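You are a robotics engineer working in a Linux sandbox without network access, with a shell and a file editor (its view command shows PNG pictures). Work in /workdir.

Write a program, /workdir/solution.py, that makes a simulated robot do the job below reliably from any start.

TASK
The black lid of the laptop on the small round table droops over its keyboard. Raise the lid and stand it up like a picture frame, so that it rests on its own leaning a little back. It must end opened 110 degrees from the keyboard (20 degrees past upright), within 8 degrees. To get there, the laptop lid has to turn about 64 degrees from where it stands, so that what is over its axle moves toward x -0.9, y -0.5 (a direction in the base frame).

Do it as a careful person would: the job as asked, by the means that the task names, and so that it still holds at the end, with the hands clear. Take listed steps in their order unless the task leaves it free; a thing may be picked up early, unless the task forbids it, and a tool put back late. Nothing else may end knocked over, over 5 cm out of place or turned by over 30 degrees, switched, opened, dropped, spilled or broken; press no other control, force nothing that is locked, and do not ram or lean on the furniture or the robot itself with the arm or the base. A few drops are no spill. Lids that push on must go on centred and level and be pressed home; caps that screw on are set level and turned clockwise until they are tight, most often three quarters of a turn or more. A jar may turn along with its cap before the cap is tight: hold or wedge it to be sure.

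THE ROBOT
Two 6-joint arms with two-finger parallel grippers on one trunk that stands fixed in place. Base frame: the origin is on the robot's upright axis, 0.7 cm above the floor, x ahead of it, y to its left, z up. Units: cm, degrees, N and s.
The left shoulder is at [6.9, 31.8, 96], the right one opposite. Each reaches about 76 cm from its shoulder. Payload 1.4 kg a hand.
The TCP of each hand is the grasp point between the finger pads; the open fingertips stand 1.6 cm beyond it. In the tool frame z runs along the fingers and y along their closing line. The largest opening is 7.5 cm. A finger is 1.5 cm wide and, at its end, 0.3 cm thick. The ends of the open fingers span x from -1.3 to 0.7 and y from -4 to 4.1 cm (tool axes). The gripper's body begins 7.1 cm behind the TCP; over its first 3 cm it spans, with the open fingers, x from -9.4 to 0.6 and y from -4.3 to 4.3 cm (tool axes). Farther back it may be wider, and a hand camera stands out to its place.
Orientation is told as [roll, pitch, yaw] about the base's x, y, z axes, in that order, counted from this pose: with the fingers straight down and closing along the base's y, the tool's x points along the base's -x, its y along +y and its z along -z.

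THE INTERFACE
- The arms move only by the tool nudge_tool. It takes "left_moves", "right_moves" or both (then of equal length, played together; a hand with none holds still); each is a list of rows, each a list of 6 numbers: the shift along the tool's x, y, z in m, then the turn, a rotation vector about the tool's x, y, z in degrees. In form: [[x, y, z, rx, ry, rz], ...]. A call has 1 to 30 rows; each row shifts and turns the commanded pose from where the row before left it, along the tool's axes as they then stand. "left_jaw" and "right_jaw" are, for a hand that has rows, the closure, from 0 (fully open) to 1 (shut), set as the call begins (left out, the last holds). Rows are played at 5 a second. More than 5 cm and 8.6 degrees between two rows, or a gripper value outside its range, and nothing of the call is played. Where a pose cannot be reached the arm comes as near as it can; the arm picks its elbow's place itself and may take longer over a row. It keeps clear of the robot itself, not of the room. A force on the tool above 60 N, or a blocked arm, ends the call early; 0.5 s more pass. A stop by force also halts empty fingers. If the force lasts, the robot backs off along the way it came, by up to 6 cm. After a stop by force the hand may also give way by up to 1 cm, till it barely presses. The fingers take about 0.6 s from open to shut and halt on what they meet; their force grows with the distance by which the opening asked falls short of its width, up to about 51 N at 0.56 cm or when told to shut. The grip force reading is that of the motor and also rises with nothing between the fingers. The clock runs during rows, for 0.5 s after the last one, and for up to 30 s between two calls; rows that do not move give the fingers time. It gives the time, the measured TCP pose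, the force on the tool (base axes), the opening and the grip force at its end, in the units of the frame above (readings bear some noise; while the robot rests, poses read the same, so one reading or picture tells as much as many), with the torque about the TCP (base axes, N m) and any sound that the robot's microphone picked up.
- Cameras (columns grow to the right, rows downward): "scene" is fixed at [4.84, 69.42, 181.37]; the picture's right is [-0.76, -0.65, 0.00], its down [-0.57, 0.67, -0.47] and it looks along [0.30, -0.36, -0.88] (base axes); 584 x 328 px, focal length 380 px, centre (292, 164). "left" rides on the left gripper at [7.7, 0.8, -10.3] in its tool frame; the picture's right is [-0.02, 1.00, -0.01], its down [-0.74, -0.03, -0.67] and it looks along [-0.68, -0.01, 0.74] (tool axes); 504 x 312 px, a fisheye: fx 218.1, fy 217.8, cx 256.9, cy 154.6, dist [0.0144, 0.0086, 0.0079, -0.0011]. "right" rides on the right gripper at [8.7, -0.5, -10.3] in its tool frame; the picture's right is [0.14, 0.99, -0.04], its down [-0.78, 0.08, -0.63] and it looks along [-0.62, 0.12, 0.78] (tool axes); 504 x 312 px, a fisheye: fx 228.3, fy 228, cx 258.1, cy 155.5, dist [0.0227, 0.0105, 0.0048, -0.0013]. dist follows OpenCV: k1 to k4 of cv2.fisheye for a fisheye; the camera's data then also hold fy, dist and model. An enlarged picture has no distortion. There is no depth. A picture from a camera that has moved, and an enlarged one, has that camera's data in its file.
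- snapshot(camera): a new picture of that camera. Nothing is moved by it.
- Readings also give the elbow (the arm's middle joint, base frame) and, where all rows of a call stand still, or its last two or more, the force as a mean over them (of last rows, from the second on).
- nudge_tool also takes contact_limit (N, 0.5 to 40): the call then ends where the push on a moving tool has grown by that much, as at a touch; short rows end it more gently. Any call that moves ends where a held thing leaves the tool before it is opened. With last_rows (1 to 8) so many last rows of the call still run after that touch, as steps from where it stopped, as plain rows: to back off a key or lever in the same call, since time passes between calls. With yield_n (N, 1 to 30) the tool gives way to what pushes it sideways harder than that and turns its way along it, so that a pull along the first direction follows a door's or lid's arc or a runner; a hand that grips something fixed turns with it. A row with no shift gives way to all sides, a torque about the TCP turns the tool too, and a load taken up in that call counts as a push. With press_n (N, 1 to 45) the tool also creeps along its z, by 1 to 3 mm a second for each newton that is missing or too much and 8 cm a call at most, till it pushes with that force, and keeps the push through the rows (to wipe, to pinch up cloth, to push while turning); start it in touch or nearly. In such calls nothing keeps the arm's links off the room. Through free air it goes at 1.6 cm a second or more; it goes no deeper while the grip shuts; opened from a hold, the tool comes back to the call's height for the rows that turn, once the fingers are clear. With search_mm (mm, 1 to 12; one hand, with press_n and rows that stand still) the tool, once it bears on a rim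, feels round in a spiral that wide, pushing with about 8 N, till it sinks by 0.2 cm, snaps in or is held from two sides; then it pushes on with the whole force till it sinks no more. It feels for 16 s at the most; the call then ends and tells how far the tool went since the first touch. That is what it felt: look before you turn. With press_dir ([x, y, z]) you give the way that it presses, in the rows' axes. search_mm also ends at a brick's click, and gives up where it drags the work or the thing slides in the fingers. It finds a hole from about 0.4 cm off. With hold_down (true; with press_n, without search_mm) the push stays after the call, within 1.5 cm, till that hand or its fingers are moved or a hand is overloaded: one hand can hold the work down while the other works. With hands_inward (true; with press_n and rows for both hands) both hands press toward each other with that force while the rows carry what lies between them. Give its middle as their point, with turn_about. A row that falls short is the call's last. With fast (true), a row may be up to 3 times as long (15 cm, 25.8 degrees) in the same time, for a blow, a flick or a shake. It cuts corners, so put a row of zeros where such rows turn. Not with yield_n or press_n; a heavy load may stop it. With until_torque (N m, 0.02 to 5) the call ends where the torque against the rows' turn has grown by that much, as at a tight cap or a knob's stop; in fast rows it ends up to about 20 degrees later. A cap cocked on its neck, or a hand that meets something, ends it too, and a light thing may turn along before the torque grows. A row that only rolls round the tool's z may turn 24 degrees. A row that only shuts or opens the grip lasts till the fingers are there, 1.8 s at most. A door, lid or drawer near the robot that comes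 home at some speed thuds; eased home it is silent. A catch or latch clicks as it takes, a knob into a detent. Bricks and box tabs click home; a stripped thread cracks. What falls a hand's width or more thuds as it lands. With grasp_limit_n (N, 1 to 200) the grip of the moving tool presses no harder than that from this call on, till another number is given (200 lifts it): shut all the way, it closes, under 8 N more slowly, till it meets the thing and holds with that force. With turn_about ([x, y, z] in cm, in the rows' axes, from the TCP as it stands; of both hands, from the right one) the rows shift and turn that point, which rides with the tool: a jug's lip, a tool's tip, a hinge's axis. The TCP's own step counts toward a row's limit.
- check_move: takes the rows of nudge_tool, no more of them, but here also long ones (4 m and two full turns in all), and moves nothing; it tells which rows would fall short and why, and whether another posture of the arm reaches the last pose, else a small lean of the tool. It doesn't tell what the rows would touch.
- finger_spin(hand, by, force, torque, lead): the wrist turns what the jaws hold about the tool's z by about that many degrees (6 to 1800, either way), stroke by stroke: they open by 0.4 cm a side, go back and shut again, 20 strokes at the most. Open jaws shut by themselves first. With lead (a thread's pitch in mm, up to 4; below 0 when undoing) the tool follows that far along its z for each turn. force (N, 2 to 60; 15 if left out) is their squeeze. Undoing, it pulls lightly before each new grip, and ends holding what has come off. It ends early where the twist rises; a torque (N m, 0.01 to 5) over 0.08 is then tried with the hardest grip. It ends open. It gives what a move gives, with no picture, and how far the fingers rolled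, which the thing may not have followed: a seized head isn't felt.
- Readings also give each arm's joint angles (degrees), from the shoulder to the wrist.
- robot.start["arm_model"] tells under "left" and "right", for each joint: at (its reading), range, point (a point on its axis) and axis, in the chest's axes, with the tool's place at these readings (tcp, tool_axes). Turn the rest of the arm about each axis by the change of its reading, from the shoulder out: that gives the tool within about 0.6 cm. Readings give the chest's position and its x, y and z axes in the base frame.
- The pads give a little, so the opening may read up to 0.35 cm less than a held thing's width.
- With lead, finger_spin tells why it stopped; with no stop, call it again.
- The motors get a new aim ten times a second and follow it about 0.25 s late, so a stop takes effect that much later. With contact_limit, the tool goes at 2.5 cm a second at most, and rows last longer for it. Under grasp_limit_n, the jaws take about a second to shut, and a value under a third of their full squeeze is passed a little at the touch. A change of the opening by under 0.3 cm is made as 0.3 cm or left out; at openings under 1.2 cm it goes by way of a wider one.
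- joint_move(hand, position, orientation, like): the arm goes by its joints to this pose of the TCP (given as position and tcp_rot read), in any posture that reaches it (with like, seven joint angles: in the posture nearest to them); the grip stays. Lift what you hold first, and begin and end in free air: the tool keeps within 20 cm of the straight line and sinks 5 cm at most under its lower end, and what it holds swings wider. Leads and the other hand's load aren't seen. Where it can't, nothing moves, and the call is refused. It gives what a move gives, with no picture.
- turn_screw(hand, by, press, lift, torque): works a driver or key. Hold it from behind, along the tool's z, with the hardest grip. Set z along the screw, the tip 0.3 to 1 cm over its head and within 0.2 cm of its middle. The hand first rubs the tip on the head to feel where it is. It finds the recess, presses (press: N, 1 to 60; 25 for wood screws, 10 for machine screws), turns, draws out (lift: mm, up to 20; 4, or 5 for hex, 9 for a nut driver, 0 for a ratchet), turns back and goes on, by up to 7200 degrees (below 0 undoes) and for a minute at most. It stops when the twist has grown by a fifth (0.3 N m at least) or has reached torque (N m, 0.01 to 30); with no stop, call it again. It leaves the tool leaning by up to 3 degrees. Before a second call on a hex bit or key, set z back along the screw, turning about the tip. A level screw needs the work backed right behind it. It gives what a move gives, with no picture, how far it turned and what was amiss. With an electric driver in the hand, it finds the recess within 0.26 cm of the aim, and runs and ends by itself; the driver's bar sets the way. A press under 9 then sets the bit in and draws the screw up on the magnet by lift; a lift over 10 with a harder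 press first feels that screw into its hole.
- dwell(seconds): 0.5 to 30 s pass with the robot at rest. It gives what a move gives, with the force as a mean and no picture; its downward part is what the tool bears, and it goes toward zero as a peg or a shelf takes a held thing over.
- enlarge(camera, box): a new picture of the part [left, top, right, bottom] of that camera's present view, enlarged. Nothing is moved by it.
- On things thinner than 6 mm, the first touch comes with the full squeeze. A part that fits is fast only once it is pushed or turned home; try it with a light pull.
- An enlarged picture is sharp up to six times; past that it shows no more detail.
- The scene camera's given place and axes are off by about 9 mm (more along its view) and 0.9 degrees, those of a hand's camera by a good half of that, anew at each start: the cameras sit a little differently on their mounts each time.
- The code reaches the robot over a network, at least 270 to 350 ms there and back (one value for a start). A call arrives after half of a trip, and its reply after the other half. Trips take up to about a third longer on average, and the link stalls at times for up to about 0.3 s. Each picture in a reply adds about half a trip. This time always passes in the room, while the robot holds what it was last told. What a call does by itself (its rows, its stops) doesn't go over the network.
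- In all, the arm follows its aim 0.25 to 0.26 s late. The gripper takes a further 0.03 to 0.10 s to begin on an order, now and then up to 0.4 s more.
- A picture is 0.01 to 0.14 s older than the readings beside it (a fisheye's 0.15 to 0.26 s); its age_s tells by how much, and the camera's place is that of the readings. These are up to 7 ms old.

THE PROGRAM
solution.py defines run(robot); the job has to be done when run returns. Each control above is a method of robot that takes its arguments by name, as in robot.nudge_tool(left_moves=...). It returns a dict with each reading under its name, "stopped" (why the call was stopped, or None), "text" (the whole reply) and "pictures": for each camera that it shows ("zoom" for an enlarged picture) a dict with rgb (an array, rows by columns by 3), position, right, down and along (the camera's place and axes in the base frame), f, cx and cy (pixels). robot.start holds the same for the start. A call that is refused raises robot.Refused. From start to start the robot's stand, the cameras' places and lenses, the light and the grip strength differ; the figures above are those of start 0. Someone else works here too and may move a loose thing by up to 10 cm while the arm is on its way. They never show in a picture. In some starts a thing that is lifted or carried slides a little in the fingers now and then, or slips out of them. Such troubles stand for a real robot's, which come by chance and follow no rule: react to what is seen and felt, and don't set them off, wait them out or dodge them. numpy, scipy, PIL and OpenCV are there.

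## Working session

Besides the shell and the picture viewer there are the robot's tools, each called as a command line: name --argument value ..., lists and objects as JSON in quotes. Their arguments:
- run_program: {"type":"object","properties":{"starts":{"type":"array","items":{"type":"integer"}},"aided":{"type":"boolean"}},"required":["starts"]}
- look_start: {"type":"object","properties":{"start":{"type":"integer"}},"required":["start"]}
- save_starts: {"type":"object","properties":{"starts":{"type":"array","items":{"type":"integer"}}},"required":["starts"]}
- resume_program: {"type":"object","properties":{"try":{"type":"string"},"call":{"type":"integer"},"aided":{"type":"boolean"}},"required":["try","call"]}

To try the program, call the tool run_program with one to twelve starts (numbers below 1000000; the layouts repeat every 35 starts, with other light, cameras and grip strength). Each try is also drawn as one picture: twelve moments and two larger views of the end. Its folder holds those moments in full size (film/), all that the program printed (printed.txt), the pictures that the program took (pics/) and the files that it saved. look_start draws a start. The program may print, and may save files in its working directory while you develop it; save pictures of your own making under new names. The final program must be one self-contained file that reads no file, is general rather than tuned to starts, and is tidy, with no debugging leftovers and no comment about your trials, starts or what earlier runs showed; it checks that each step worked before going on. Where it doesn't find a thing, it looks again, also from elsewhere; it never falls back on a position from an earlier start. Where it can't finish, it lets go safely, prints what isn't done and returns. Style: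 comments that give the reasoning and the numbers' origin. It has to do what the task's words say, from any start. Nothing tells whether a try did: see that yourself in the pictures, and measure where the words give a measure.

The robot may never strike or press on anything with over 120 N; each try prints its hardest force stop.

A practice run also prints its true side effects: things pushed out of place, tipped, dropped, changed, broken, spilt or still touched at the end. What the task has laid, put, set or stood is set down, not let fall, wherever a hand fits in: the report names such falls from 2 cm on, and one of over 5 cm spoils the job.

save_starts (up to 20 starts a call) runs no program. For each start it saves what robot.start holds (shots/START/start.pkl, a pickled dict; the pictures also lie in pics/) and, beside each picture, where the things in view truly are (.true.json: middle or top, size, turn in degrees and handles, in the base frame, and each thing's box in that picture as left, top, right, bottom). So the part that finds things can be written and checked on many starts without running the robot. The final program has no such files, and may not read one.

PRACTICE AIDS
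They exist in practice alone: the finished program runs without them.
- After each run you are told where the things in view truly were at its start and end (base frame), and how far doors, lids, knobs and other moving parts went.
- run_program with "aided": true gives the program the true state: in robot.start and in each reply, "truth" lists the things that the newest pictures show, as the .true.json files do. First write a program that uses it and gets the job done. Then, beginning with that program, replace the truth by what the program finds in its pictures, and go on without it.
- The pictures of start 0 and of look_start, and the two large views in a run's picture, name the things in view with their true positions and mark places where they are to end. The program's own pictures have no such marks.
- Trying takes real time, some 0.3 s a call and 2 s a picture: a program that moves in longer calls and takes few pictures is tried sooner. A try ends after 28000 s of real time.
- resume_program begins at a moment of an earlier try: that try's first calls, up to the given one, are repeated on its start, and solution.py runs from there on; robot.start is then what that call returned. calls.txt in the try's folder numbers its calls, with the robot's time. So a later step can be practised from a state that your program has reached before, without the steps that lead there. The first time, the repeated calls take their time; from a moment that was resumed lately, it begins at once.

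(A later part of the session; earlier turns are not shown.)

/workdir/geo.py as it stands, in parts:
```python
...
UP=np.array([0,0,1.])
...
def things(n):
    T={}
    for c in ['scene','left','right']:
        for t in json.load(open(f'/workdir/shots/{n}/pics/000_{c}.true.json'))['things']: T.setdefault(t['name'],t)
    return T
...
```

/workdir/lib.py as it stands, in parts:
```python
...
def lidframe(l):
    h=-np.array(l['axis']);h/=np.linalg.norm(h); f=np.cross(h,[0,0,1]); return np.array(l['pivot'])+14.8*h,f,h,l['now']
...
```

run_program --starts '[8,3]' --aided true

```text
start 8: the program ran to its end; ended at 63 s after 37 calls; force stops 0; side effects: laptop is still touched; laptop lid is still touched; laptop lid does not stay where it was left; picture: runs/017_start8/film.png
truly, at the start (base frame, cm): laptop lid middle [62.9, -11.0, 85.1], turned to 50.5 degrees (shut 0.0, open 130.0); laptop cable plug middle [60.7, -26.5, 75.5], turned 164.0 degrees; adapter lead middle [60.8, -32.6, 75.0]; small screwdriver middle [39.6, -6.1, 75.4], turned 140.0 degrees; parts carton middle [62.7, 21.1, 79.6], turned 75.0 degrees; parts box lid middle [60.1, 11.9, 79.4], turned 77.0 degrees; small parts box middle [60.1, 11.9, 77.1], turned 77.0 degrees; small screwdriver middle [34.8, 1.3, 75.4], turned -67.0 degrees; laptop middle [67.5, -12.3, 75.5], turned 164.0 degrees; water bottle middle [75.0, 11.0, 88.3], turned 54.0 degrees; usb cable middle [77.4, -24.0, 74.4]; bottle cap middle [75.0, 11.0, 103.1], turned 54.0 degrees
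truly, at the end (base frame, cm): laptop lid middle [53.0, -7.8, 87.1], turned to 100.7 degrees (shut 0.0, open 130.0); laptop cable plug middle [59.1, -26.1, 75.5], turned 162.0 degrees; adapter lead middle [59.3, -32.3, 75.1]; laptop middle [66.4, -12.1, 75.5], turned 162.0 degrees; usb cable middle [77.0, -24.7, 74.3]; laptop power key middle [62.5, 2.1, 76.3], slid to -0.0 (shut 0.0, open 0.1); small screwdriver middle [39.6, -6.1, 75.4], turned 140.0 degrees; parts box lid middle [60.1, 11.9, 79.4], turned 77.0 degrees; usb plug middle [84.4, -9.1, 75.1], turned 109.0 degrees; small parts box middle [60.1, 11.9, 77.1], turned 77.0 degrees; small screwdriver middle [34.8, 1.3, 75.4], turned -67.0 degrees; bottle cap middle [75.0, 11.0, 103.1], turned 54.0 degrees; water bottle middle [75.0, 11.0, 88.3], turned 54.0 degrees; parts carton middle [62.7, 21.1, 79.6], turned 75.0 degrees
truly, parts that move: laptop lid turns from 0 (shut) to 130 (open) degrees: 50.5 at the start, 50.5 to 100.7 on the way, 100.7 at the end; laptop power key slides from 0 (shut) to 1 (open) mm: -0 at the start, -0 to -0 on the way, -0 at the end
67 tau 245 tip [ 15.1 -12.   -0.2] est 62.4 true 55.7 [-0.8  0.3] yaw -2.4 F [21.  1. 12.] L [-0.2 -6.9 -2.1] [-13.   1.   4.] 0.0
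76 tau 258 tip [ 11.1 -10.1  -0.5] est 84.0 true 75.5 [-0.8  0.3] yaw -2.4 F [12. -2. 18.] L [-0.2 -6.8 -2. ] [-13.   1.   3.] 0.0
c[ 5.5  1.2 21.6] Q122 z[ 0.66 -0.26 -0.7 ] m[-0.73 -0.   -0.69] q[ 38.  66.  24.  45.  89. -76.]
in tip [ 11.9 -10.5  -0. ] est 82.5 true 75.5 [-0.8  0.3] yaw -2.4 F [-1. -1. 14.] L [ 5.4  1.5 18.7] [-1. -1.  2.] 7.51
76 Q123 w6.1 tip [ 12.  -11.3  -0.6] est 81.1 true 77.0 [-0.8  0.3] yaw -2.4 F [ 0. -1. 25.] L [ 4.3  1.2 16.8] [10. -2.  7.] 5.66
81 Q132 w4.4 tip [ 12.  -11.3  -0.6] est 81.1 true 80.4 [-0.8  0.3] yaw -2.4 F [-0.  0. 26.] L [ 3.2  1.3 17.5] [-0.  3.  4.] 4.7
87 Q140 w3.3 tip [ 12.  -11.5  -0.7] est 80.8 true 83.2 [-0.9  0.3] yaw -2.4 F [-0. -0. 25.] L [ 2.2  1.6 17.8] [13. -1.  3.] 4.03
93 Q149 w2.4 tip [ 12.  -11.4  -0.7] est 81.0 true 88.4 [-0.9  0.3] yaw -2.4 F [ 0.  0. 24.] L [ 0.2  1.8 18.4] [6. 0. 4.] 3.07
98 Q158 w1.8 tip [ 12.  -11.4  -0.7] est 81.0 true 91.5 [-0.9  0.3] yaw -2.4 F [-0.  0. 24.] L [-0.9  2.  18.2] [7. 1. 5.] 2.7
104 Q167 w1.3 tip [ 12.  -11.4  -0.7] est 80.8 true 95.8 [-1.1  0.3] yaw -1.8 F [ 0. -0. 24.] L [-2.7  2.2 18.1] [10. -0.  6.] 2.18
110 Q172 w1.1 tip [ 12.  -11.4  -0.7] est 80.8 true 100.7 [-1.1  0.3] yaw -1.8 F [-1.  1. 24.] L [-4.4  2.4 17.8] [10.  0.  7.] 1.96

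start 3: the program ran to its end; ended at 28 s after 13 calls; force stops 0; side effects: laptop is still touched; laptop lid is still touched; picture: runs/017_start3/film.png
truly, at the start (base frame, cm): laptop lid middle [58.7, -4.1, 85.5], turned to 60.4 degrees (shut 0.0, open 130.0); parts carton middle [57.6, 28.2, 78.8], turned 101.0 degrees; parts box lid middle [56.1, 18.8, 78.7], turned 89.0 degrees; adapter lead middle [58.3, -26.2, 74.3]; small parts box middle [56.1, 18.8, 76.4], turned 89.0 degrees; laptop cable plug middle [58.2, -20.1, 74.8], turned 164.0 degrees; usb adapter middle [62.6, -29.4, 71.1], turned 6.0 degrees; small screwdriver middle [34.7, -2.1, 74.8], turned 104.0 degrees; small screwdriver middle [27.8, 4.3, 74.8], turned -59.0 degrees; water bottle middle [71.2, 16.3, 87.6], turned 93.0 degrees; usb cable middle [69.6, -17.1, 74.9]; bottle cap middle [71.2, 16.3, 102.5], turned 93.0 degrees; laptop middle [64.9, -5.9, 74.8], turned 164.0 degrees
truly, at the end (base frame, cm): laptop lid middle [57.3, -3.8, 85.9], turned to 64.8 degrees (shut 0.0, open 130.0); laptop cable plug middle [56.9, -20.0, 74.8], turned 162.0 degrees; usb cable middle [69.3, -17.9, 74.7]; adapter lead middle [56.8, -26.1, 74.4]; laptop middle [64.1, -6.0, 74.8], turned 162.0 degrees; small screwdriver middle [34.7, -2.1, 74.8], turned 104.0 degrees; usb plug middle [81.0, -6.6, 74.4], turned 68.0 degrees; small screwdriver middle [27.8, 4.3, 74.8], turned -59.0 degrees; small parts box middle [56.1, 18.8, 76.4], turned 89.0 degrees; parts box lid middle [56.1, 18.8, 78.7], turned 89.0 degrees; water bottle middle [71.2, 16.3, 87.6], turned 93.0 degrees; parts carton middle [57.6, 28.2, 78.8], turned 101.0 degrees; bottle cap middle [71.2, 16.3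, 102.5], turned 93.0 degrees
truly, parts that move: laptop lid turns from 0 (shut) to 130 (open) degrees: 60.4 at the start, 60.4 to 64.8 on the way, 64.8 at the end
71 tau 188 tip [ 15.5 -11.5   0.6] est 68.1 true 61.4 [-0.6  0. ] yaw -1.8 F [14. -1. 13.] L [ 0.1 -6.8 -1.8] [-6. -1.  2.] 0.0
STOPPED stopped in row 4 (right hand): the arm was blocked (hand on something outside); the commanded pose is now the measured one
```

```bash
cd /workdir && ls && cat lib.py && cat lever.py
```

```text
__pycache__
exp1.py
geo.py
kin.py
lever.py
lib.py
pics
rect.py
runs
sheet.py
shots
solution.py
start0
study1.py
study2.py
study3.py
t.py
tab.py
import numpy as np,pickle
from scipy.spatial.transform import Rotation as Rot
from scipy.optimize import least_squares
np.set_printoptions(precision=2,suppress=True,linewidth=200)
J=[0,1,3,4,5,6]
R0=np.diag([-1.,1,-1])
def rot(axis,a):
    x,y,z=axis; K=np.array([[0,-z,y],[z,0,-x],[-y,x,0]])
    return np.eye(3)+np.sin(a)*K+(1-np.cos(a))*K@K
def rpy2R(a): return Rot.from_euler('xyz',a,degrees=True).as_matrix()@R0
def rv(R): return np.degrees(Rot.from_matrix(R).as_rotvec())
class Arm:
    def __init__(s,robot,side):
        start=robot.start; s.robot=robot; s.side=side
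        m=start['arm_model'][side]; c=np.array(start['chest position']); A=np.array(start['chest axes']).T
        s.at=np.array(m['at'])[J]; s.rng=np.array(m['range'])[J]
        s.pt=np.array(m['point'])[J]@A.T+c; s.ax=np.array(m['axis'])[J]@A.T
        s.ax/=np.linalg.norm(s.ax,axis=1)[:,None]
        s.tcp=A@np.array(m['tcp'])+c; s.R=Rot.from_matrix(A@np.array(m['tool_axes']).T).as_matrix()
        s.q=s.at.copy(); s.cp,s.cR=s.fk(s.q)[:2]; s.last=start
    def fk(s,q):
        R=np.eye(3);t=np.zeros(3);P=[];X=[]
        for i in range(6):
            P.append(R@s.pt[i]+t);X.append(R@s.ax[i])
            r=rot(s.ax[i],np.radians(q[i]-s.at[i]))
            t=t+R@(s.pt[i]-r@s.pt[i]);R=R@r
        return R@s.tcp+t,R@s.R,np.array(P),np.array(X)
    def ik(s,p,R,q0,wr=0.3):
        def f(q):
            a,B=s.fk(q)[:2]; return np.r_[a-p,wr*rv(R.T@B),0.001*(q-q0)]
        lo=s.rng[:,0]+3;hi=s.rng[:,1]-3; lo[2]=22
        r=least_squares(f,np.clip(q0,lo+.1,hi-.1),bounds=(lo,hi)); return r.x,np.linalg.norm(r.fun[:3]),np.linalg.norm(r.fun[3:6])/wr
    def rows(s,qs,ds=3.,da=6.):
        rows=[];q=s.q;p,R=s.cp,s.cR
        for q1 in qs:
            n=1
            while True:
                ps=[s.fk(q+(q1-q)*k/n)[:2] for k in range(n+1)]
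                if all(np.linalg.norm(a[0]-b[0])<=ds and np.linalg.norm(rv(a[1].T@b[1]))<=da for a,b in zip(ps,ps[1:])):break
                n+=1
            for p1,R1 in ps[1:]:
                rows.append([*(R.T@(p1-p)/100),*rv(R.T@R1)]);p,R=p1,R1
            q=q1
        s.q=q;s.cp,s.cR=p,R
        return [[float(v) for v in r] for r in rows]
    def go(s,qs,jaw=None,ds=3.,da=6.,**kw):
        rows=s.rows(qs,ds,da)
        for i in range(0,len(rows),30):
            a={s.side+'_moves':rows[i:i+30],**kw}
            if jaw is not None:a[s.side+'_jaw']=jaw
            r=s.last=s.robot.nudge_tool(**a)
            if r['stopped']: print('STOPPED',r['stopped']);break
        s.report();return r
    def report(s):
        r=s.last;p=np.array(r[s.side+'_position']);R=rpy2R(r[s.side+'_tcp_rot']);q=np.array(r[s.side+'_joint angles'])[J]
        a,B=s.fk(q)[:2]
        print(f"t={r['time']:.1f} p",p,'dp',p-s.cp,'dR',rv(R@s.cR.T),'dq',q-s.q,'F',r[s.side+'_contact_force'],'w',r[s.side+'_width'],'fkerr',round(np.linalg.norm(a-p),2),round(np.linalg.norm(rv(B.T@R)),2))
def truth(r,name):
    t=r.get('truth') or []
    if isinstance(t,dict): t=t.get('things',[])
    for x in t:
        if x['name']==name:return x
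def lidframe(l):
    h=-np.array(l['axis']);h/=np.linalg.norm(h); f=np.cross(h,[0,0,1]); return np.array(l['pivot'])+14.8*h,f,h,l['now']
KJ=np.array([80,80,80,10,10,10.])
def offset(a,q,pt,F,M=(0,0,0)):
    """joint offsets (deg) that make the arm at q exert force F (N) at world point pt (cm) and moment M (Nm)"""
    p,R,P,X=a.fk(q)
    tau=np.array([X[i]@(np.cross((pt-P[i])/100,F)+M) for i in range(6)])
    return np.degrees(tau/KJ)
def both(robot,goals,jaws={},ds=2.,da=4.,hold=0,**kw):
    """goals: {arm: q}; straight in joint space, played together"""
    n=1
    while True:
        P={a:[a.fk(a.q+(q-a.q)*k/n)[:2] for k in range(n+1)] for a,q in goals.items()}
        if all(np.linalg.norm(x[0]-y[0])<=ds and np.linalg.norm(rv(x[1].T@y[1]))<=da for ps in P.values() for x,y in zip(ps,ps[1:])):break
        n+=1
    rows={}
    for a,ps in P.items():
        p,R=a.cp,a.cR;rr=[]
        for p1,R1 in ps[1:]:
            rr.append([float(v) for v in (*(R.T@(p1-p)/100),*rv(R.T@R1))]);p,R=p1,R1
        rows[a]=rr+[[0.]*6]*hold;a.cp,a.cR,a.q=p,R,goals[a]
    for i in range(0,n+hold,30):
        r=robot.nudge_tool(**{a.side+'_moves':rr[i:i+30] for a,rr in rows.items()},**{a.side+'_jaw':v for a,v in jaws.items()},**kw)
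        for a in goals:a.last=r
        if r['stopped']: print('STOPPED',r['stopped']);raise SystemExit
    return r
def meas(a,r): return np.array(r[a.side+'_joint angles'])[J]
def lim(a,q,o,qm=None,mx=21.):
    p=a.fk(q if qm is None else qm)[0]
    while np.linalg.norm(a.fk(q+o)[0]-p)>mx:o=o*.97
    return q+o
from study3 import *
def un(th):
    t=np.radians(th);return np.array([np.cos(t),0,np.sin(t)]),np.array([-np.sin(t),0,np.cos(t)])
def VV(w): return np.array([.7,-(w/2+.25),1.6]),np.array([-9.4,w/2+2.8,-6.3])
def lidangle(L):
    """smallest lid angle that clears the points L (laptop frame) lying within the lid's width"""
    r=np.hypot(L[:,0],L[:,2]);a=np.degrees(np.arctan2(L[:,2],L[:,0])-0.13/r)
    return a
def lev(a,O,A,th,f1,h1,q0,w,camz=2.5,reg=.02):
    HB=hand_balls(w);vb,vl=VV(w);u,n=un(th)
    hand=np.r_[HB[:,3]==0,[False]*7]
    def f(q,info=False):
        p,R,B,rad,fin=arm_balls(a,q,HB);L=(B-O)@A;Rl=A.T@R
        tip=(p+R@vb-O)@A;cam=(p+R@[9,0,-11.8]-O)@A
        e=L[hand]@n;k=e.argmax();c=L[hand][k]
        dl=(slid(L,th)-rad)[~hand]
        if info: return f"b{tip.round(1)} v{HB[k,:3]} r2 {c@u:.1f} n{c@n:.1f} ch{c[1]:.1f} cam{cam.round(1)} z{Rl[:,2]} lid{dl.min():.1f} q{q.round(0)}"
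        hl=(p+R@vl-O)@A
        return np.r_[1.5*(tip[0]-f1),10*tip[2],1*(tip[1]-h1),3*(np.log(np.exp(8*e).sum())/8-0.15),3*max(0,-11.8-hl[1]),3*max(0,hl@u-19),3*np.maximum(0,1.2-dl),3*max(0,camz-cam[2]),reg*(q-q0),5*(Rl[:,2]-[.15,.79,-.6])]
    lo=a.rng[:,0]+8;hi=a.rng[:,1]-8;lo[2]=25;hi[3]-=12
    r=least_squares(f,np.clip(q0,lo+.1,hi-.1),bounds=(lo,hi));return r.x,f(r.x,True),r.cost
def seed(a,O,A):
    R=A@frame(250,35,10);p=O+A@[14,-11,0]-R@VV(0)[0]
    return a.ik(p,R,np.array([-5,75,45,30,25,-30]))[0]
if __name__=='__main__':
  for s in [33,8]:
    rb=FakeRobot(s);T=things(s);O,f,h,th0=lidframe(T['laptop lid']);A=np.c_[f,h,UP];a=Arm(rb,'right')
    q=seed(a,O,A);print(s)
    for th,w in [(41,0),(46,0),(52,2.5),(58,5),(64,7.5),(70,7.5),(76,7.5)]:
        q,i,c=lev(a,O,A,th,14.3,-11,q,w);print('  ',th,i,round(c,1))
def aim(yaw,pitch,roll):
    """tool axes in the laptop frame: yaw from +f toward +h, pitch down, roll 0 = camera below"""
    z=np.array([np.cos(np.radians(yaw))*np.cos(np.radians(pitch)),np.sin(np.radians(yaw))*np.cos(np.radians(pitch)),-np.sin(np.radians(pitch))])
    x=-UP-z*(-UP@z);x/=np.linalg.norm(x);x=rot(z,np.radians(roll))@x
    return np.c_[x,np.cross(z,x),z]
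def hook(b,O,A,th,hk,q0,w=7.5,d=3.,gap=0.,sg=1,Qmax=168,reg=.01):
    """far pad (tool y = sg*w/2), d behind the tip, on the lid's top edge"""
    u,n=un(th);E=22.3*u+0.13*n
    def f(q,info=False):
        p,R,P,X=b.fk(q);Rl=A.T@R
        c=(p+R@[-1,sg*(w/2-gap),1.6-d]-O)@A
        m=-sg*Rl[:,1];Q=90+np.degrees(np.arctan2(m@n,-m@u))
        if info: return Q,f"c{c.round(1)} Q{Q:.0f} z{Rl[:,2]} m{m} q{q.round(0)}"
        return np.r_[10*(c-E)[[0,2]],.7*(c[1]-hk),30*m[1],.05*(Q-Qmax),3*Rl[1,2],reg*(q-q0)]
    lo=b.rng[:,0]+8;hi=b.rng[:,1]-8;lo[2]=24;hi[3]-=10
    r=least_squares(f,np.clip(q0,lo+.1,hi-.1),bounds=(lo,hi));return (r.x,*f(r.x,True))
```

```bash
cd /workdir && cat solution.py && cat geo.py && sed -n 1,40p study3.py
```

```text
import sys; sys.path.insert(0,'/workdir')
from lever import *
def run(robot):
    a=Arm(robot,'right');b=Arm(robot,'left')
    l=truth(robot.start,'laptop lid')
    O,f,h,th0=lidframe(l);A=np.c_[f,h,UP]
    q,i,c=lev(a,O,A,th0-5,14.5,-11,seed(a,O,A),0)
    p,R=a.fk(q)[:2]
    qs=[a.ik(p+A@d,R,q)[0] for d in ([-2,-14,3],[0,-7,1.3],[0,0,1.])]
    Rb=A@aim(-20,35,90);tb=np.array([0,0,1.6]);sb=np.array([35,60,90,-30,97,-85.])
    pb=lambda d:b.ik(O+A@d-Rb@tb,Rb,sb)[0]
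    qm=a.q.copy();qm[3]=0;qm[0]=-15
    qn=b.q.copy();qn[2]+=15;qn[1]-=25;qn[3]=10;qn[0]=20
    both(robot,{a:qm,b:qn},{a:1.,b:1.},3,6)
    both(robot,{a:qs[0],b:pb([-5,-8,9])},{},3,6)
    both(robot,{a:qs[1],b:pb([-2,-8,2])})
    both(robot,{a:qs[2],b:pb([-1.5,-8,-1])})
    qb=pb([0,-8,-1.3]);tipb=O+A@[0,-8,-1.3]
    def look():
        for c in ['right','scene','left']:
            l=truth(robot.snapshot(camera=c),'laptop lid')
            if l:return lidframe(l)
    def show(tag,r,pr=True):
        qr=meas(a,r);pp,RR=a.fk(qr)[:2];vb,vl=VV(r['right_width']);pl,Rl=b.fk(meas(b,r))[:2]
        L=(hand_balls(r['right_width'])[:-6,:3]@RR.T+pp-O)@A;est=lidangle(L).max()
        if pr:
            O1,f1,h1,th=look()
            print(tag,'tip',((pp+RR@vb-O)@A).round(1),'est %.1f true %.1f'%(est,th),((O1-O)@A).round(1)[:2],'yaw %.1f'%np.degrees(f1@h),'F',(np.array(r['right_contact_force'])@A).round(0),'L',((pl+Rl@tb-O)@A).round(1),(np.array(r['left_contact_force'])@A).round(0),r['left_width'])
        return est
    vb,vl=VV(0)
    qc=q+offset(a,q,p+R@vb,A@[0,0,-15]);r=both(robot,{a:qc,b:qb+offset(b,qb,tipb,A@[3,0,-4])},{},1.5,4,1)
    tau=150
    for k,th in enumerate(list(np.linspace(th0+3,76,6))+[76,76]):
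        w=min(7.5,7.5*(th-th0)/(min(th0+20,72)-th0))
        q,i,c=lev(a,O,A,th,14.5,-11,q,w);p,R=a.fk(q)[:2];vb,vl=VV(w);u,n=un(th)
        r2=((p+R@vl-O)@A)@u;Fl=tau/r2*(n-.2*u)
        qc=lim(a,q,offset(a,q,p+R@vl,A@Fl)+offset(a,q,p+R@vb,A@[2,0,-11-tau/45]),meas(a,r),23)
        r=both(robot,{a:qc,b:qb+offset(b,qb,tipb,A@[-.8*(Fl[0]+3),0,-4])},{a:1-w/7.5},1,3,2);est=show('%.0f tau %.0f'%(th,tau),r,k in(3,7))
        tau=np.clip(tau+8*(th+3-est),60,340)
    q1=meas(a,r);p,R=a.fk(q1)[:2]
    q1=a.ik(p+A@[0,0,-((p+R@vb-O)@A)[2]],R,q1)[0];tipa=p+R@vb
    r=both(robot,{a:q1+offset(a,q1,tipa,A@[1,0,-15]),b:pb([-2,-8,0])},{},1.5,4)
    both(robot,{b:pb([-7,-6,12])},{b:0.},3,6)
    O2,f2,h2,th1=look();A2=np.c_[f2,h2,UP]
    qh,Q,i=hook(b,O2,A2,th1,1,np.array([30,65,30,50,88,-78.]),d=3.,gap=1.5);print(i)
    p,R=b.fk(qh)[:2]
    qpre=b.ik(p-R[:,2]*6,R,qh)[0]
    both(robot,{b:b.ik(p-R[:,2]*6-f2*10+3*UP,R,qh)[0]},{},3,6);both(robot,{b:qpre});r=both(robot,{b:qh},{},1.5,4,1);show('in',r)
    qc=lim(a,q1,offset(a,q1,tipa,A@[4,0,-27]))
    both(robot,{a:qc},{},1.5,4)
    for th in np.linspace(th1,110,7):
        u,n=un(th);Q=hook(b,O2,A2,th,1,qh)[1];g=np.radians(180-Q);w=min(7.5,3.5*np.tan(g)+.7/np.cos(g))
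        qh,Q,i=hook(b,O2,A2,th,1,qh,d=3.5,w=w);E=O2+A2@(22.3*u+[0,1,0])
        F=.5*tau/22.3*n-8*u;M=-h2*.5*tau/100
        r=both(robot,{a:qc,b:qh+offset(b,qh,E,A2@F,M)},{b:1.},1,3,3,grasp_limit_n=25 if th<90 else 40);show('%.0f Q%.0f w%.1f'%(th,Q,w),r)
from lib import *
import json
UP=np.array([0,0,1.])
class FakeRobot:
    def __init__(s,n): s.start=pickle.load(open(f'/workdir/shots/{n}/start.pkl','rb'))
def things(n):
    T={}
    for c in ['scene','left','right']:
        for t in json.load(open(f'/workdir/shots/{n}/pics/000_{c}.true.json'))['things']: T.setdefault(t['name'],t)
    return T
def hand_balls(w):
    g=w/2;B=[]
    for s in (1,-1):
        for z,xs,t0,t1 in [(1.6,(.7,-.6),0,.25),(0,(.7,-2),0,.55),(-2,(.7,-3.8),.1,1.1),(-4,(.7,-6),.3,2.),(-6.3,(.7,-4,-9.4),.4,2.8)]:
            for x in xs:
                for t in (t0,t1): B.append((x,s*(g+t),z,0,s if z>-5 else 0))
    for x in (.6,-4.4,-9.4):
        for y in (-4.3,0,4.3):
            for z in (-7.1,-9.3): B.append((x,y,z,0,0))
    B+=[(-4.5,0,-12,3,0),(-4.5,0,-16,3.2,0),(-8.3,0,-11,1.8,0),(9,0,-11.8,1.9,0),(2,0,-12.2,.6,0),(5.5,0,-12.2,.6,0)]
    return np.array(B)
def arm_balls(a,q,HB):
    p,R,P,X=a.fk(q)
    pts=[HB[:,:3]@R.T+p];rad=[HB[:,3]]
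    w5=p+R@[-4.5,0,-16.5]; e=P[4]-w5; e/=np.linalg.norm(e)
    ex=[w5+4.5*e,P[3],(P[3]+w5)/2+3*e]+[P[2]+(P[3]-P[2])*k for k in (0,.25,.5,.75)]
    return p,R,np.vstack(pts+[ex]),np.r_[HB[:,3],3.8,3.8,3.5,4.5,3.8,3.6,3.5],np.r_[HB[:,4],[0]*7]
def sbox(L,c,hs):
    d=np.abs(L-c)-hs; return np.linalg.norm(np.maximum(d,0),axis=1)+np.minimum(d.max(1),0)
def scyl(L,cx,cy,r,z0,z1):
    d=np.c_[np.hypot(L[:,0]-cx,L[:,1]-cy)-r,np.abs(L[:,2]-(z0+z1)/2)-(z1-z0)/2]; return np.linalg.norm(np.maximum(d,0),axis=1)+np.minimum(d.max(1),0)
def slid(L,th):
    t=np.radians(th);c,s=np.cos(t),np.sin(t)
    return sbox(np.c_[L[:,0]*c+L[:,2]*s,L[:,1],-L[:,0]*s+L[:,2]*c],[11.1,0,.48],[11.2,14.8,.35])
def sbase(L): return sbox(L,[11.5,0,-.75],[11.4,14.8,.75])
def edge(th,h,r=22.25,n=0.15):
    t=np.radians(th);return np.array([r*np.cos(t)-n*np.sin(t),h,r*np.sin(t)+n*np.cos(t)])
from geo import *
def stab(L): return scyl(L,-1,8,31.5,-4.5,-1.5)
def frame(xang,pitch=0,yaw=0):
    z=np.array([np.sin(np.radians(yaw))*np.cos(np.radians(pitch)),np.cos(np.radians(yaw))*np.cos(np.radians(pitch)),-np.sin(np.radians(pitch))])
    x=np.array([np.cos(np.radians(xang)),0,np.sin(np.radians(xang))]);x-=z*(x@z);x/=np.linalg.norm(x)
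    return np.c_[x,np.cross(z,x),z]
def lever(a,O,A,th,f1,h1,q0,w,vb,vl):
    HB=hand_balls(w)
    t=np.radians(th);u=np.array([np.cos(t),0,np.sin(t)]);n=np.array([-np.sin(t),0,np.cos(t)])
    nb=np.r_[np.linalg.norm(HB[:,:3]-vb,axis=1),[99]*7];nl=np.r_[np.linalg.norm(HB[:,:3]-vl,axis=1),[99]*7]
    cb=np.minimum(1.2,0.1*nb-.2);cl=np.minimum(1.2,0.1*nl-.2)
    def f(q,info=False):
        p,R,B,rad,fin=arm_balls(a,q,HB);L=(B-O)@A;Rl=A.T@R
        tip=(p+R@vb-O)@A;c=(p+R@vl-O)@A
        dl=(slid(L,th)-rad);db=(np.minimum(sbase(L),stab(L))-rad)
        if info: return f"b{tip.round(1)} r2 {c@u:.1f} n{c@n:.1f} ch{c[1]:.1f} z{Rl[:,2]} x{Rl[:,0]} lid{(dl-cl).min():.1f} base{(db-cb).min():.1f} q{q.round(0)}"
        return np.r_[5*(tip[[0,2]]-[f1,0]),1*(tip[1]-h1),5*(c@n-0.1),3*max(0,-12.3-c[1]),3*np.maximum(0,cl-dl),3*np.maximum(0,cb-db),.003*(q-q0)]
    lo=a.rng[:,0]+8;hi=a.rng[:,1]-8;lo[2]=25
    r=least_squares(f,np.clip(q0,lo+.1,hi-.1),bounds=(lo,hi));return r.x,f(r.x,True),r.cost
def V(kind,w):
    g=w/2
    return {'i':([.7,-(g+.25),1.6],[-9.4,g+2.8,-6.3],250,30),'ii':([.7,g+2.8,-6.3],[-9.4,-g-2.8,-6.3],335,0),'iib':([.7,g+.25,1.6],[-9.4,-g-2.8,-6.3],335,20),'iii':([-9.4,-g-2.8,-6.3],[.7,g+2.8,-6.3],160,0)}[kind]
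if __name__=='__main__':
  S=[]
  for s in range(35):
    rb=FakeRobot(s);T=things(s);O,f,h,th0=lidframe(T['laptop lid']);A=np.c_[f,h,UP]
    a=Arm(rb,'right');b=Arm(rb,'left');S.append((s,th0,((a.pt[1]-O)@A).round(0),((b.pt[1]-O)@A).round(0)))
  for x in sorted(S,key=lambda x:x[2][0]):print(*x)
  for s in [33,5]:
    rb=FakeRobot(s);T=things(s);O,f,h,th0=lidframe(T['laptop lid']);A=np.c_[f,h,UP];a=Arm(rb,'right')
    for kind in ['i','ii','iib','iii']:
      print(s,kind);q=None
      for th,w in [(43,0),(55,7.5),(65,7.5),(72,7.5),(78,7.5)]:
        vb,vl,xa,pi=V(kind,w)
        if q is None:
            R=A@frame(xa,pi,10);p=O+A@[14,-11,0]-R@vb
            q=min([a.ik(p,R,np.array([-5,75,45,j4,25,j6])) for j4 in(-30,30) for j6 in (-80,0,80)],key=lambda r:r[1]+.3*r[2])[0]
        q,i,c=lever(a,O,A,th,14.3,-11.5,q,w,np.array(vb),np.array(vl));print('  ',th,i,round(c,1))
```

View /workdir/start0/pics/000_scene.png

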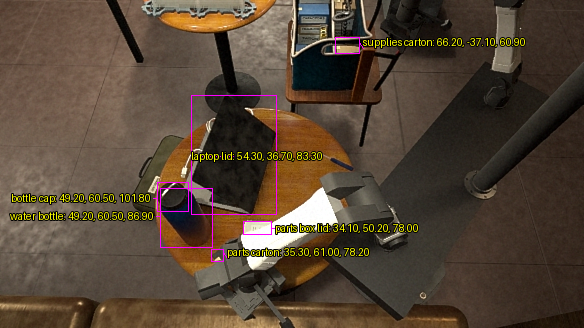

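```bash
cd /workdir && ls runs && cat runs/017_start8/printed.txt && cat runs/016*/printed.txt && cat shots/0/pics/000_scene.true.json | head -c 3000; cat sheet.py
```

```text
002_start1
004_start8
005_start1
005_start2
005_start3
005_start8
006_start3
006_start36
006_start43
006_start8
007_start13
008_start8
009_start8
010_start3
011_start3
012_start3
012_start8
013_start3
013_start8
014_start3
014_start8
015_start8
016_start8
017_start3
017_start8
67 tau 245 tip [ 15.1 -12.   -0.2] est 62.4 true 55.7 [-0.8  0.3] yaw -2.4 F [21.  1. 12.] L [-0.2 -6.9 -2.1] [-13.   1.   4.] 0.0
76 tau 258 tip [ 11.1 -10.1  -0.5] est 84.0 true 75.5 [-0.8  0.3] yaw -2.4 F [12. -2. 18.] L [-0.2 -6.8 -2. ] [-13.   1.   3.] 0.0
c[ 5.5  1.2 21.6] Q122 z[ 0.66 -0.26 -0.7 ] m[-0.73 -0.   -0.69] q[ 38.  66.  24.  45.  89. -76.]
in tip [ 11.9 -10.5  -0. ] est 82.5 true 75.5 [-0.8  0.3] yaw -2.4 F [-1. -1. 14.] L [ 5.4  1.5 18.7] [-1. -1.  2.] 7.51
76 Q123 w6.1 tip [ 12.  -11.3  -0.6] est 81.1 true 77.0 [-0.8  0.3] yaw -2.4 F [ 0. -1. 25.] L [ 4.3  1.2 16.8] [10. -2.  7.] 5.66
81 Q132 w4.4 tip [ 12.  -11.3  -0.6] est 81.1 true 80.4 [-0.8  0.3] yaw -2.4 F [-0.  0. 26.] L [ 3.2  1.3 17.5] [-0.  3.  4.] 4.7
87 Q140 w3.3 tip [ 12.  -11.5  -0.7] est 80.8 true 83.2 [-0.9  0.3] yaw -2.4 F [-0. -0. 25.] L [ 2.2  1.6 17.8] [13. -1.  3.] 4.03
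93 Q149 w2.4 tip [ 12.  -11.4  -0.7] est 81.0 true 88.4 [-0.9  0.3] yaw -2.4 F [ 0.  0. 24.] L [ 0.2  1.8 18.4] [6. 0. 4.] 3.07
98 Q158 w1.8 tip [ 12.  -11.4  -0.7] est 81.0 true 91.5 [-0.9  0.3] yaw -2.4 F [-0.  0. 24.] L [-0.9  2.  18.2] [7. 1. 5.] 2.7
104 Q167 w1.3 tip [ 12.  -11.4  -0.7] est 80.8 true 95.8 [-1.1  0.3] yaw -1.8 F [ 0. -0. 24.] L [-2.7  2.2 18.1] [10. -0.  6.] 2.18
110 Q172 w1.1 tip [ 12.  -11.4  -0.7] est 80.8 true 100.7 [-1.1  0.3] yaw -1.8 F [-1.  1. 24.] L [-4.4  2.4 17.8] [10.  0.  7.] 1.96
P 12 dq [ 0.   4.2  1.4 13.2  0.4 -2. ] dp 10.0 dR 19.3
 left only None
  still 4 None
  still 5 None
  still 6 None
  still 20 None
  slow 4 None
  slow 5 None
  slow 6 None
  slow 20 None
P 18 dq [-0.5  4.9  2.3 20.3 -0.4 -6. ] dp 14.4 dR 29.2
 left only None
  still 4 None
  still 5 None
  still 6 None
  still 20 None
  slow 4 None
  slow 5 None
  slow 6 None
  slow 20 None
P 24 dq [ 0.3  6.7  3.1 26.7  0.4 -7.2] dp 18.9 dR 38.6
 left only None
  still 4 None
  still 5 None
  still 6 None
  still 20 None
  slow 4 None
  slow 5 None
  slow 6 None
  slow 20 None
STOPPED stopped in row 7 (right hand): the arm was blocked (hand on something outside); the commanded pose is now the measured one
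{"time_s": 0.0, "things": [{"name": "laptop lid", "centre": [54.3, 36.7, 83.3], "handles": [[60.9, 40.3, 91.2]], "moves": "turns", "axis": [0.48, -0.88, 0.0], "pivot": [54.8, 20.2, 74.8], "now": 46.4, "shut_open": [0.0, 130.0], "box": [191, 95, 276, 214]}, {"name": "parts carton", "centre": [35.3, 61.0, 78.2], "size": [4.7, 4.7, 9.7], "yaw": 170.0, "tilt": 0, "foot_top_z": [73.3, 83.0], "box": [211, 249, 223, 261]}, {"name": "parts box lid", "centre": [34.1, 50.2, 78.0], "size": [8.0, 8.0, 1.1], "yaw": 127.0, "tilt": 0, "foot_top_z": [77.4, 78.5], "box": [243, 221, 271, 234]}, {"name": "small parts box", "centre": [34.1, 50.2, 75.7], "size": [7.5, 7.5, 4.8], "yaw": 127.0, "tilt": 0, "foot_top_z": [73.3, 78.1]}, {"name": "water bottle", "centre": [49.2, 60.5, 86.9], "size": [8.6, 8.6, 27.2], "yaw": 95.0, "tilt": 0, "foot_top_z": [73.3, 100.5], "box": [160, 188, 212, 247]}, {"name": "bottle cap", "centre": [49.2, 60.5, 101.8], "size": [6.4, 6.4, 5.2], "yaw": 95.0, "tilt": 0, "foot_top_z": [99.2, 104.4], "box": [157, 182, 188, 211]}, {"name": "small screwdriver", "centre": [23.1, 29.1, 74.0], "size": [1.4, 1.4, 13.6], "yaw": -65.0, "tilt": 90, "foot_top_z": [73.0, 74.9]}, {"name": "supplies carton", "centre": [66.2, -37.1, 60.9], "size": [13.0, 9.4, 6.0], "yaw": 131.0, "tilt": 0, "foot_top_z": [57.9, 63.9], "box": [335, 37, 359, 53]}]}import sys,cv2,numpy as np
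def sheet(files,out,cols,scale=1.0,labels=None):
    ims=[cv2.imread(f) for f in files]
    h=max(i.shape[0] for i in ims); w=max(i.shape[1] for i in ims)
    rows=(len(ims)+cols-1)//cols
    S=np.zeros((rows*h,cols*w,3),np.uint8)
    for k,i in enumerate(ims):
        i=i.copy()
        cv2.putText(i,str(labels[k] if labels else k),(5,22),0,0.7,(0,255,255),2)
        S[k//cols*h:k//cols*h+i.shape[0],k%cols*w:k%cols*w+i.shape[1]]=i
    if scale!=1: S=cv2.resize(S,None,fx=scale,fy=scale,interpolation=cv2.INTER_AREA)
    cv2.imwrite(out,S)
if __name__=='__main__':
    for a in range(0,36,12):
        sheet([f'shots/{s}/pics/000_scene.png' for s in range(a,a+12)],f'pics/sheet{a}.png',3,labels=list(range(a,a+12)))
```

View /workdir/runs/017_start8/film.png

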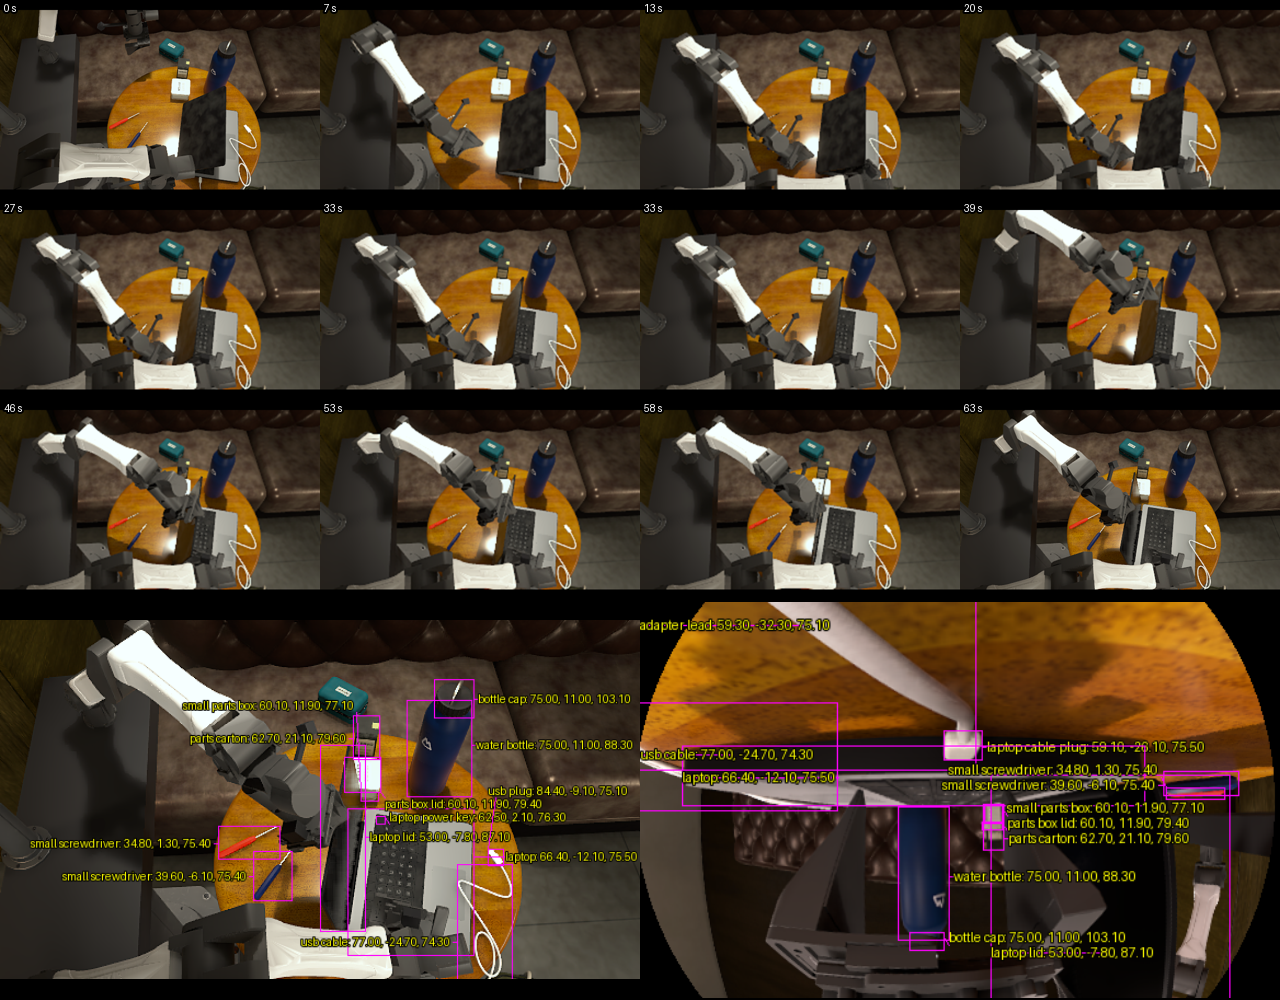

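```bash
cd /workdir && cat runs/017_start3/printed.txt; tail -5 runs/017_start3/calls.txt | cut -c1-300; echo; cat runs/015_start8/printed.txt | cut -c1-220 | tail -20; ls runs/017_start3; python -c "
from geo import *
for s in [0,7,9,19,35]:
    T=things(s);O,f,h,th0=lidframe(T['laptop lid']);A=np.c_[f,h,UP]
    print(s,th0,{k:tuple(((np.array(v['centre'])-O)@A).round(1)[:2]) for k,v in T.items() if k in('water bottle','small parts box','parts carton','usb cable','adapter lead','usb plug')}.__repr__().replace('np.float64',''))
"
```

```text
71 tau 188 tip [ 15.5 -11.5   0.6] est 68.1 true 61.4 [-0.6  0. ] yaw -1.8 F [14. -1. 13.] L [ 0.1 -6.8 -1.8] [-6. -1.  2.] 0.0
STOPPED stopped in row 4 (right hand): the arm was blocked (hand on something outside); the commanded pose is now the measured one
9 21.0 s nudge_tool
10 21.3 s snapshot
11 23.3 s nudge_tool
12 25.3 s nudge_tool
13 27.5 s nudge_tool

stopped in row 6 (right hand): the arm was blocked (hand on something  P 36 q [ 23.  33. 130. -27. 104.  14.] dq [-0.  10.9  6.8 31.2 -5.3 -0.2] dp 25.0 dR 49.1 cmd [ 25. -23.  67.] [-4.1, -1.9, 7.0]
no stop [-0.3 17.9 10.5 40.4 -7.7  0.5]
no stop [-3.2 19.9  8.4 30.5  9.7 -2. ]
no stop [-1.5 20.6  3.  16.2 -1.8  0.2]
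calls.txt
film
film.png
pics
printed.txt
solution.py
0 46.4 {'parts carton': ((2.4), (30.4)), 'small parts box': ((-3.8), (21.4)), 'water bottle': ((14.4), (23.3))}
7 46.4 {'parts carton': ((-4.5), (30.8)), 'small parts box': ((-3.4), (21.3)), 'water bottle': ((12.2), (25.2))}
9 64.4 {'parts carton': ((0.5), (31.9)), 'small parts box': ((-1.9), (21.3)), 'water bottle': ((8.1), (23.9))}
19 46.8 {'parts carton': ((-6.6), (30.3)), 'water bottle': ((10.8), (21.1))}
35 46.4 {'parts carton': ((2.4), (30.4)), 'small parts box': ((-3.8), (21.4)), 'water bottle': ((14.4), (23.3))}
```

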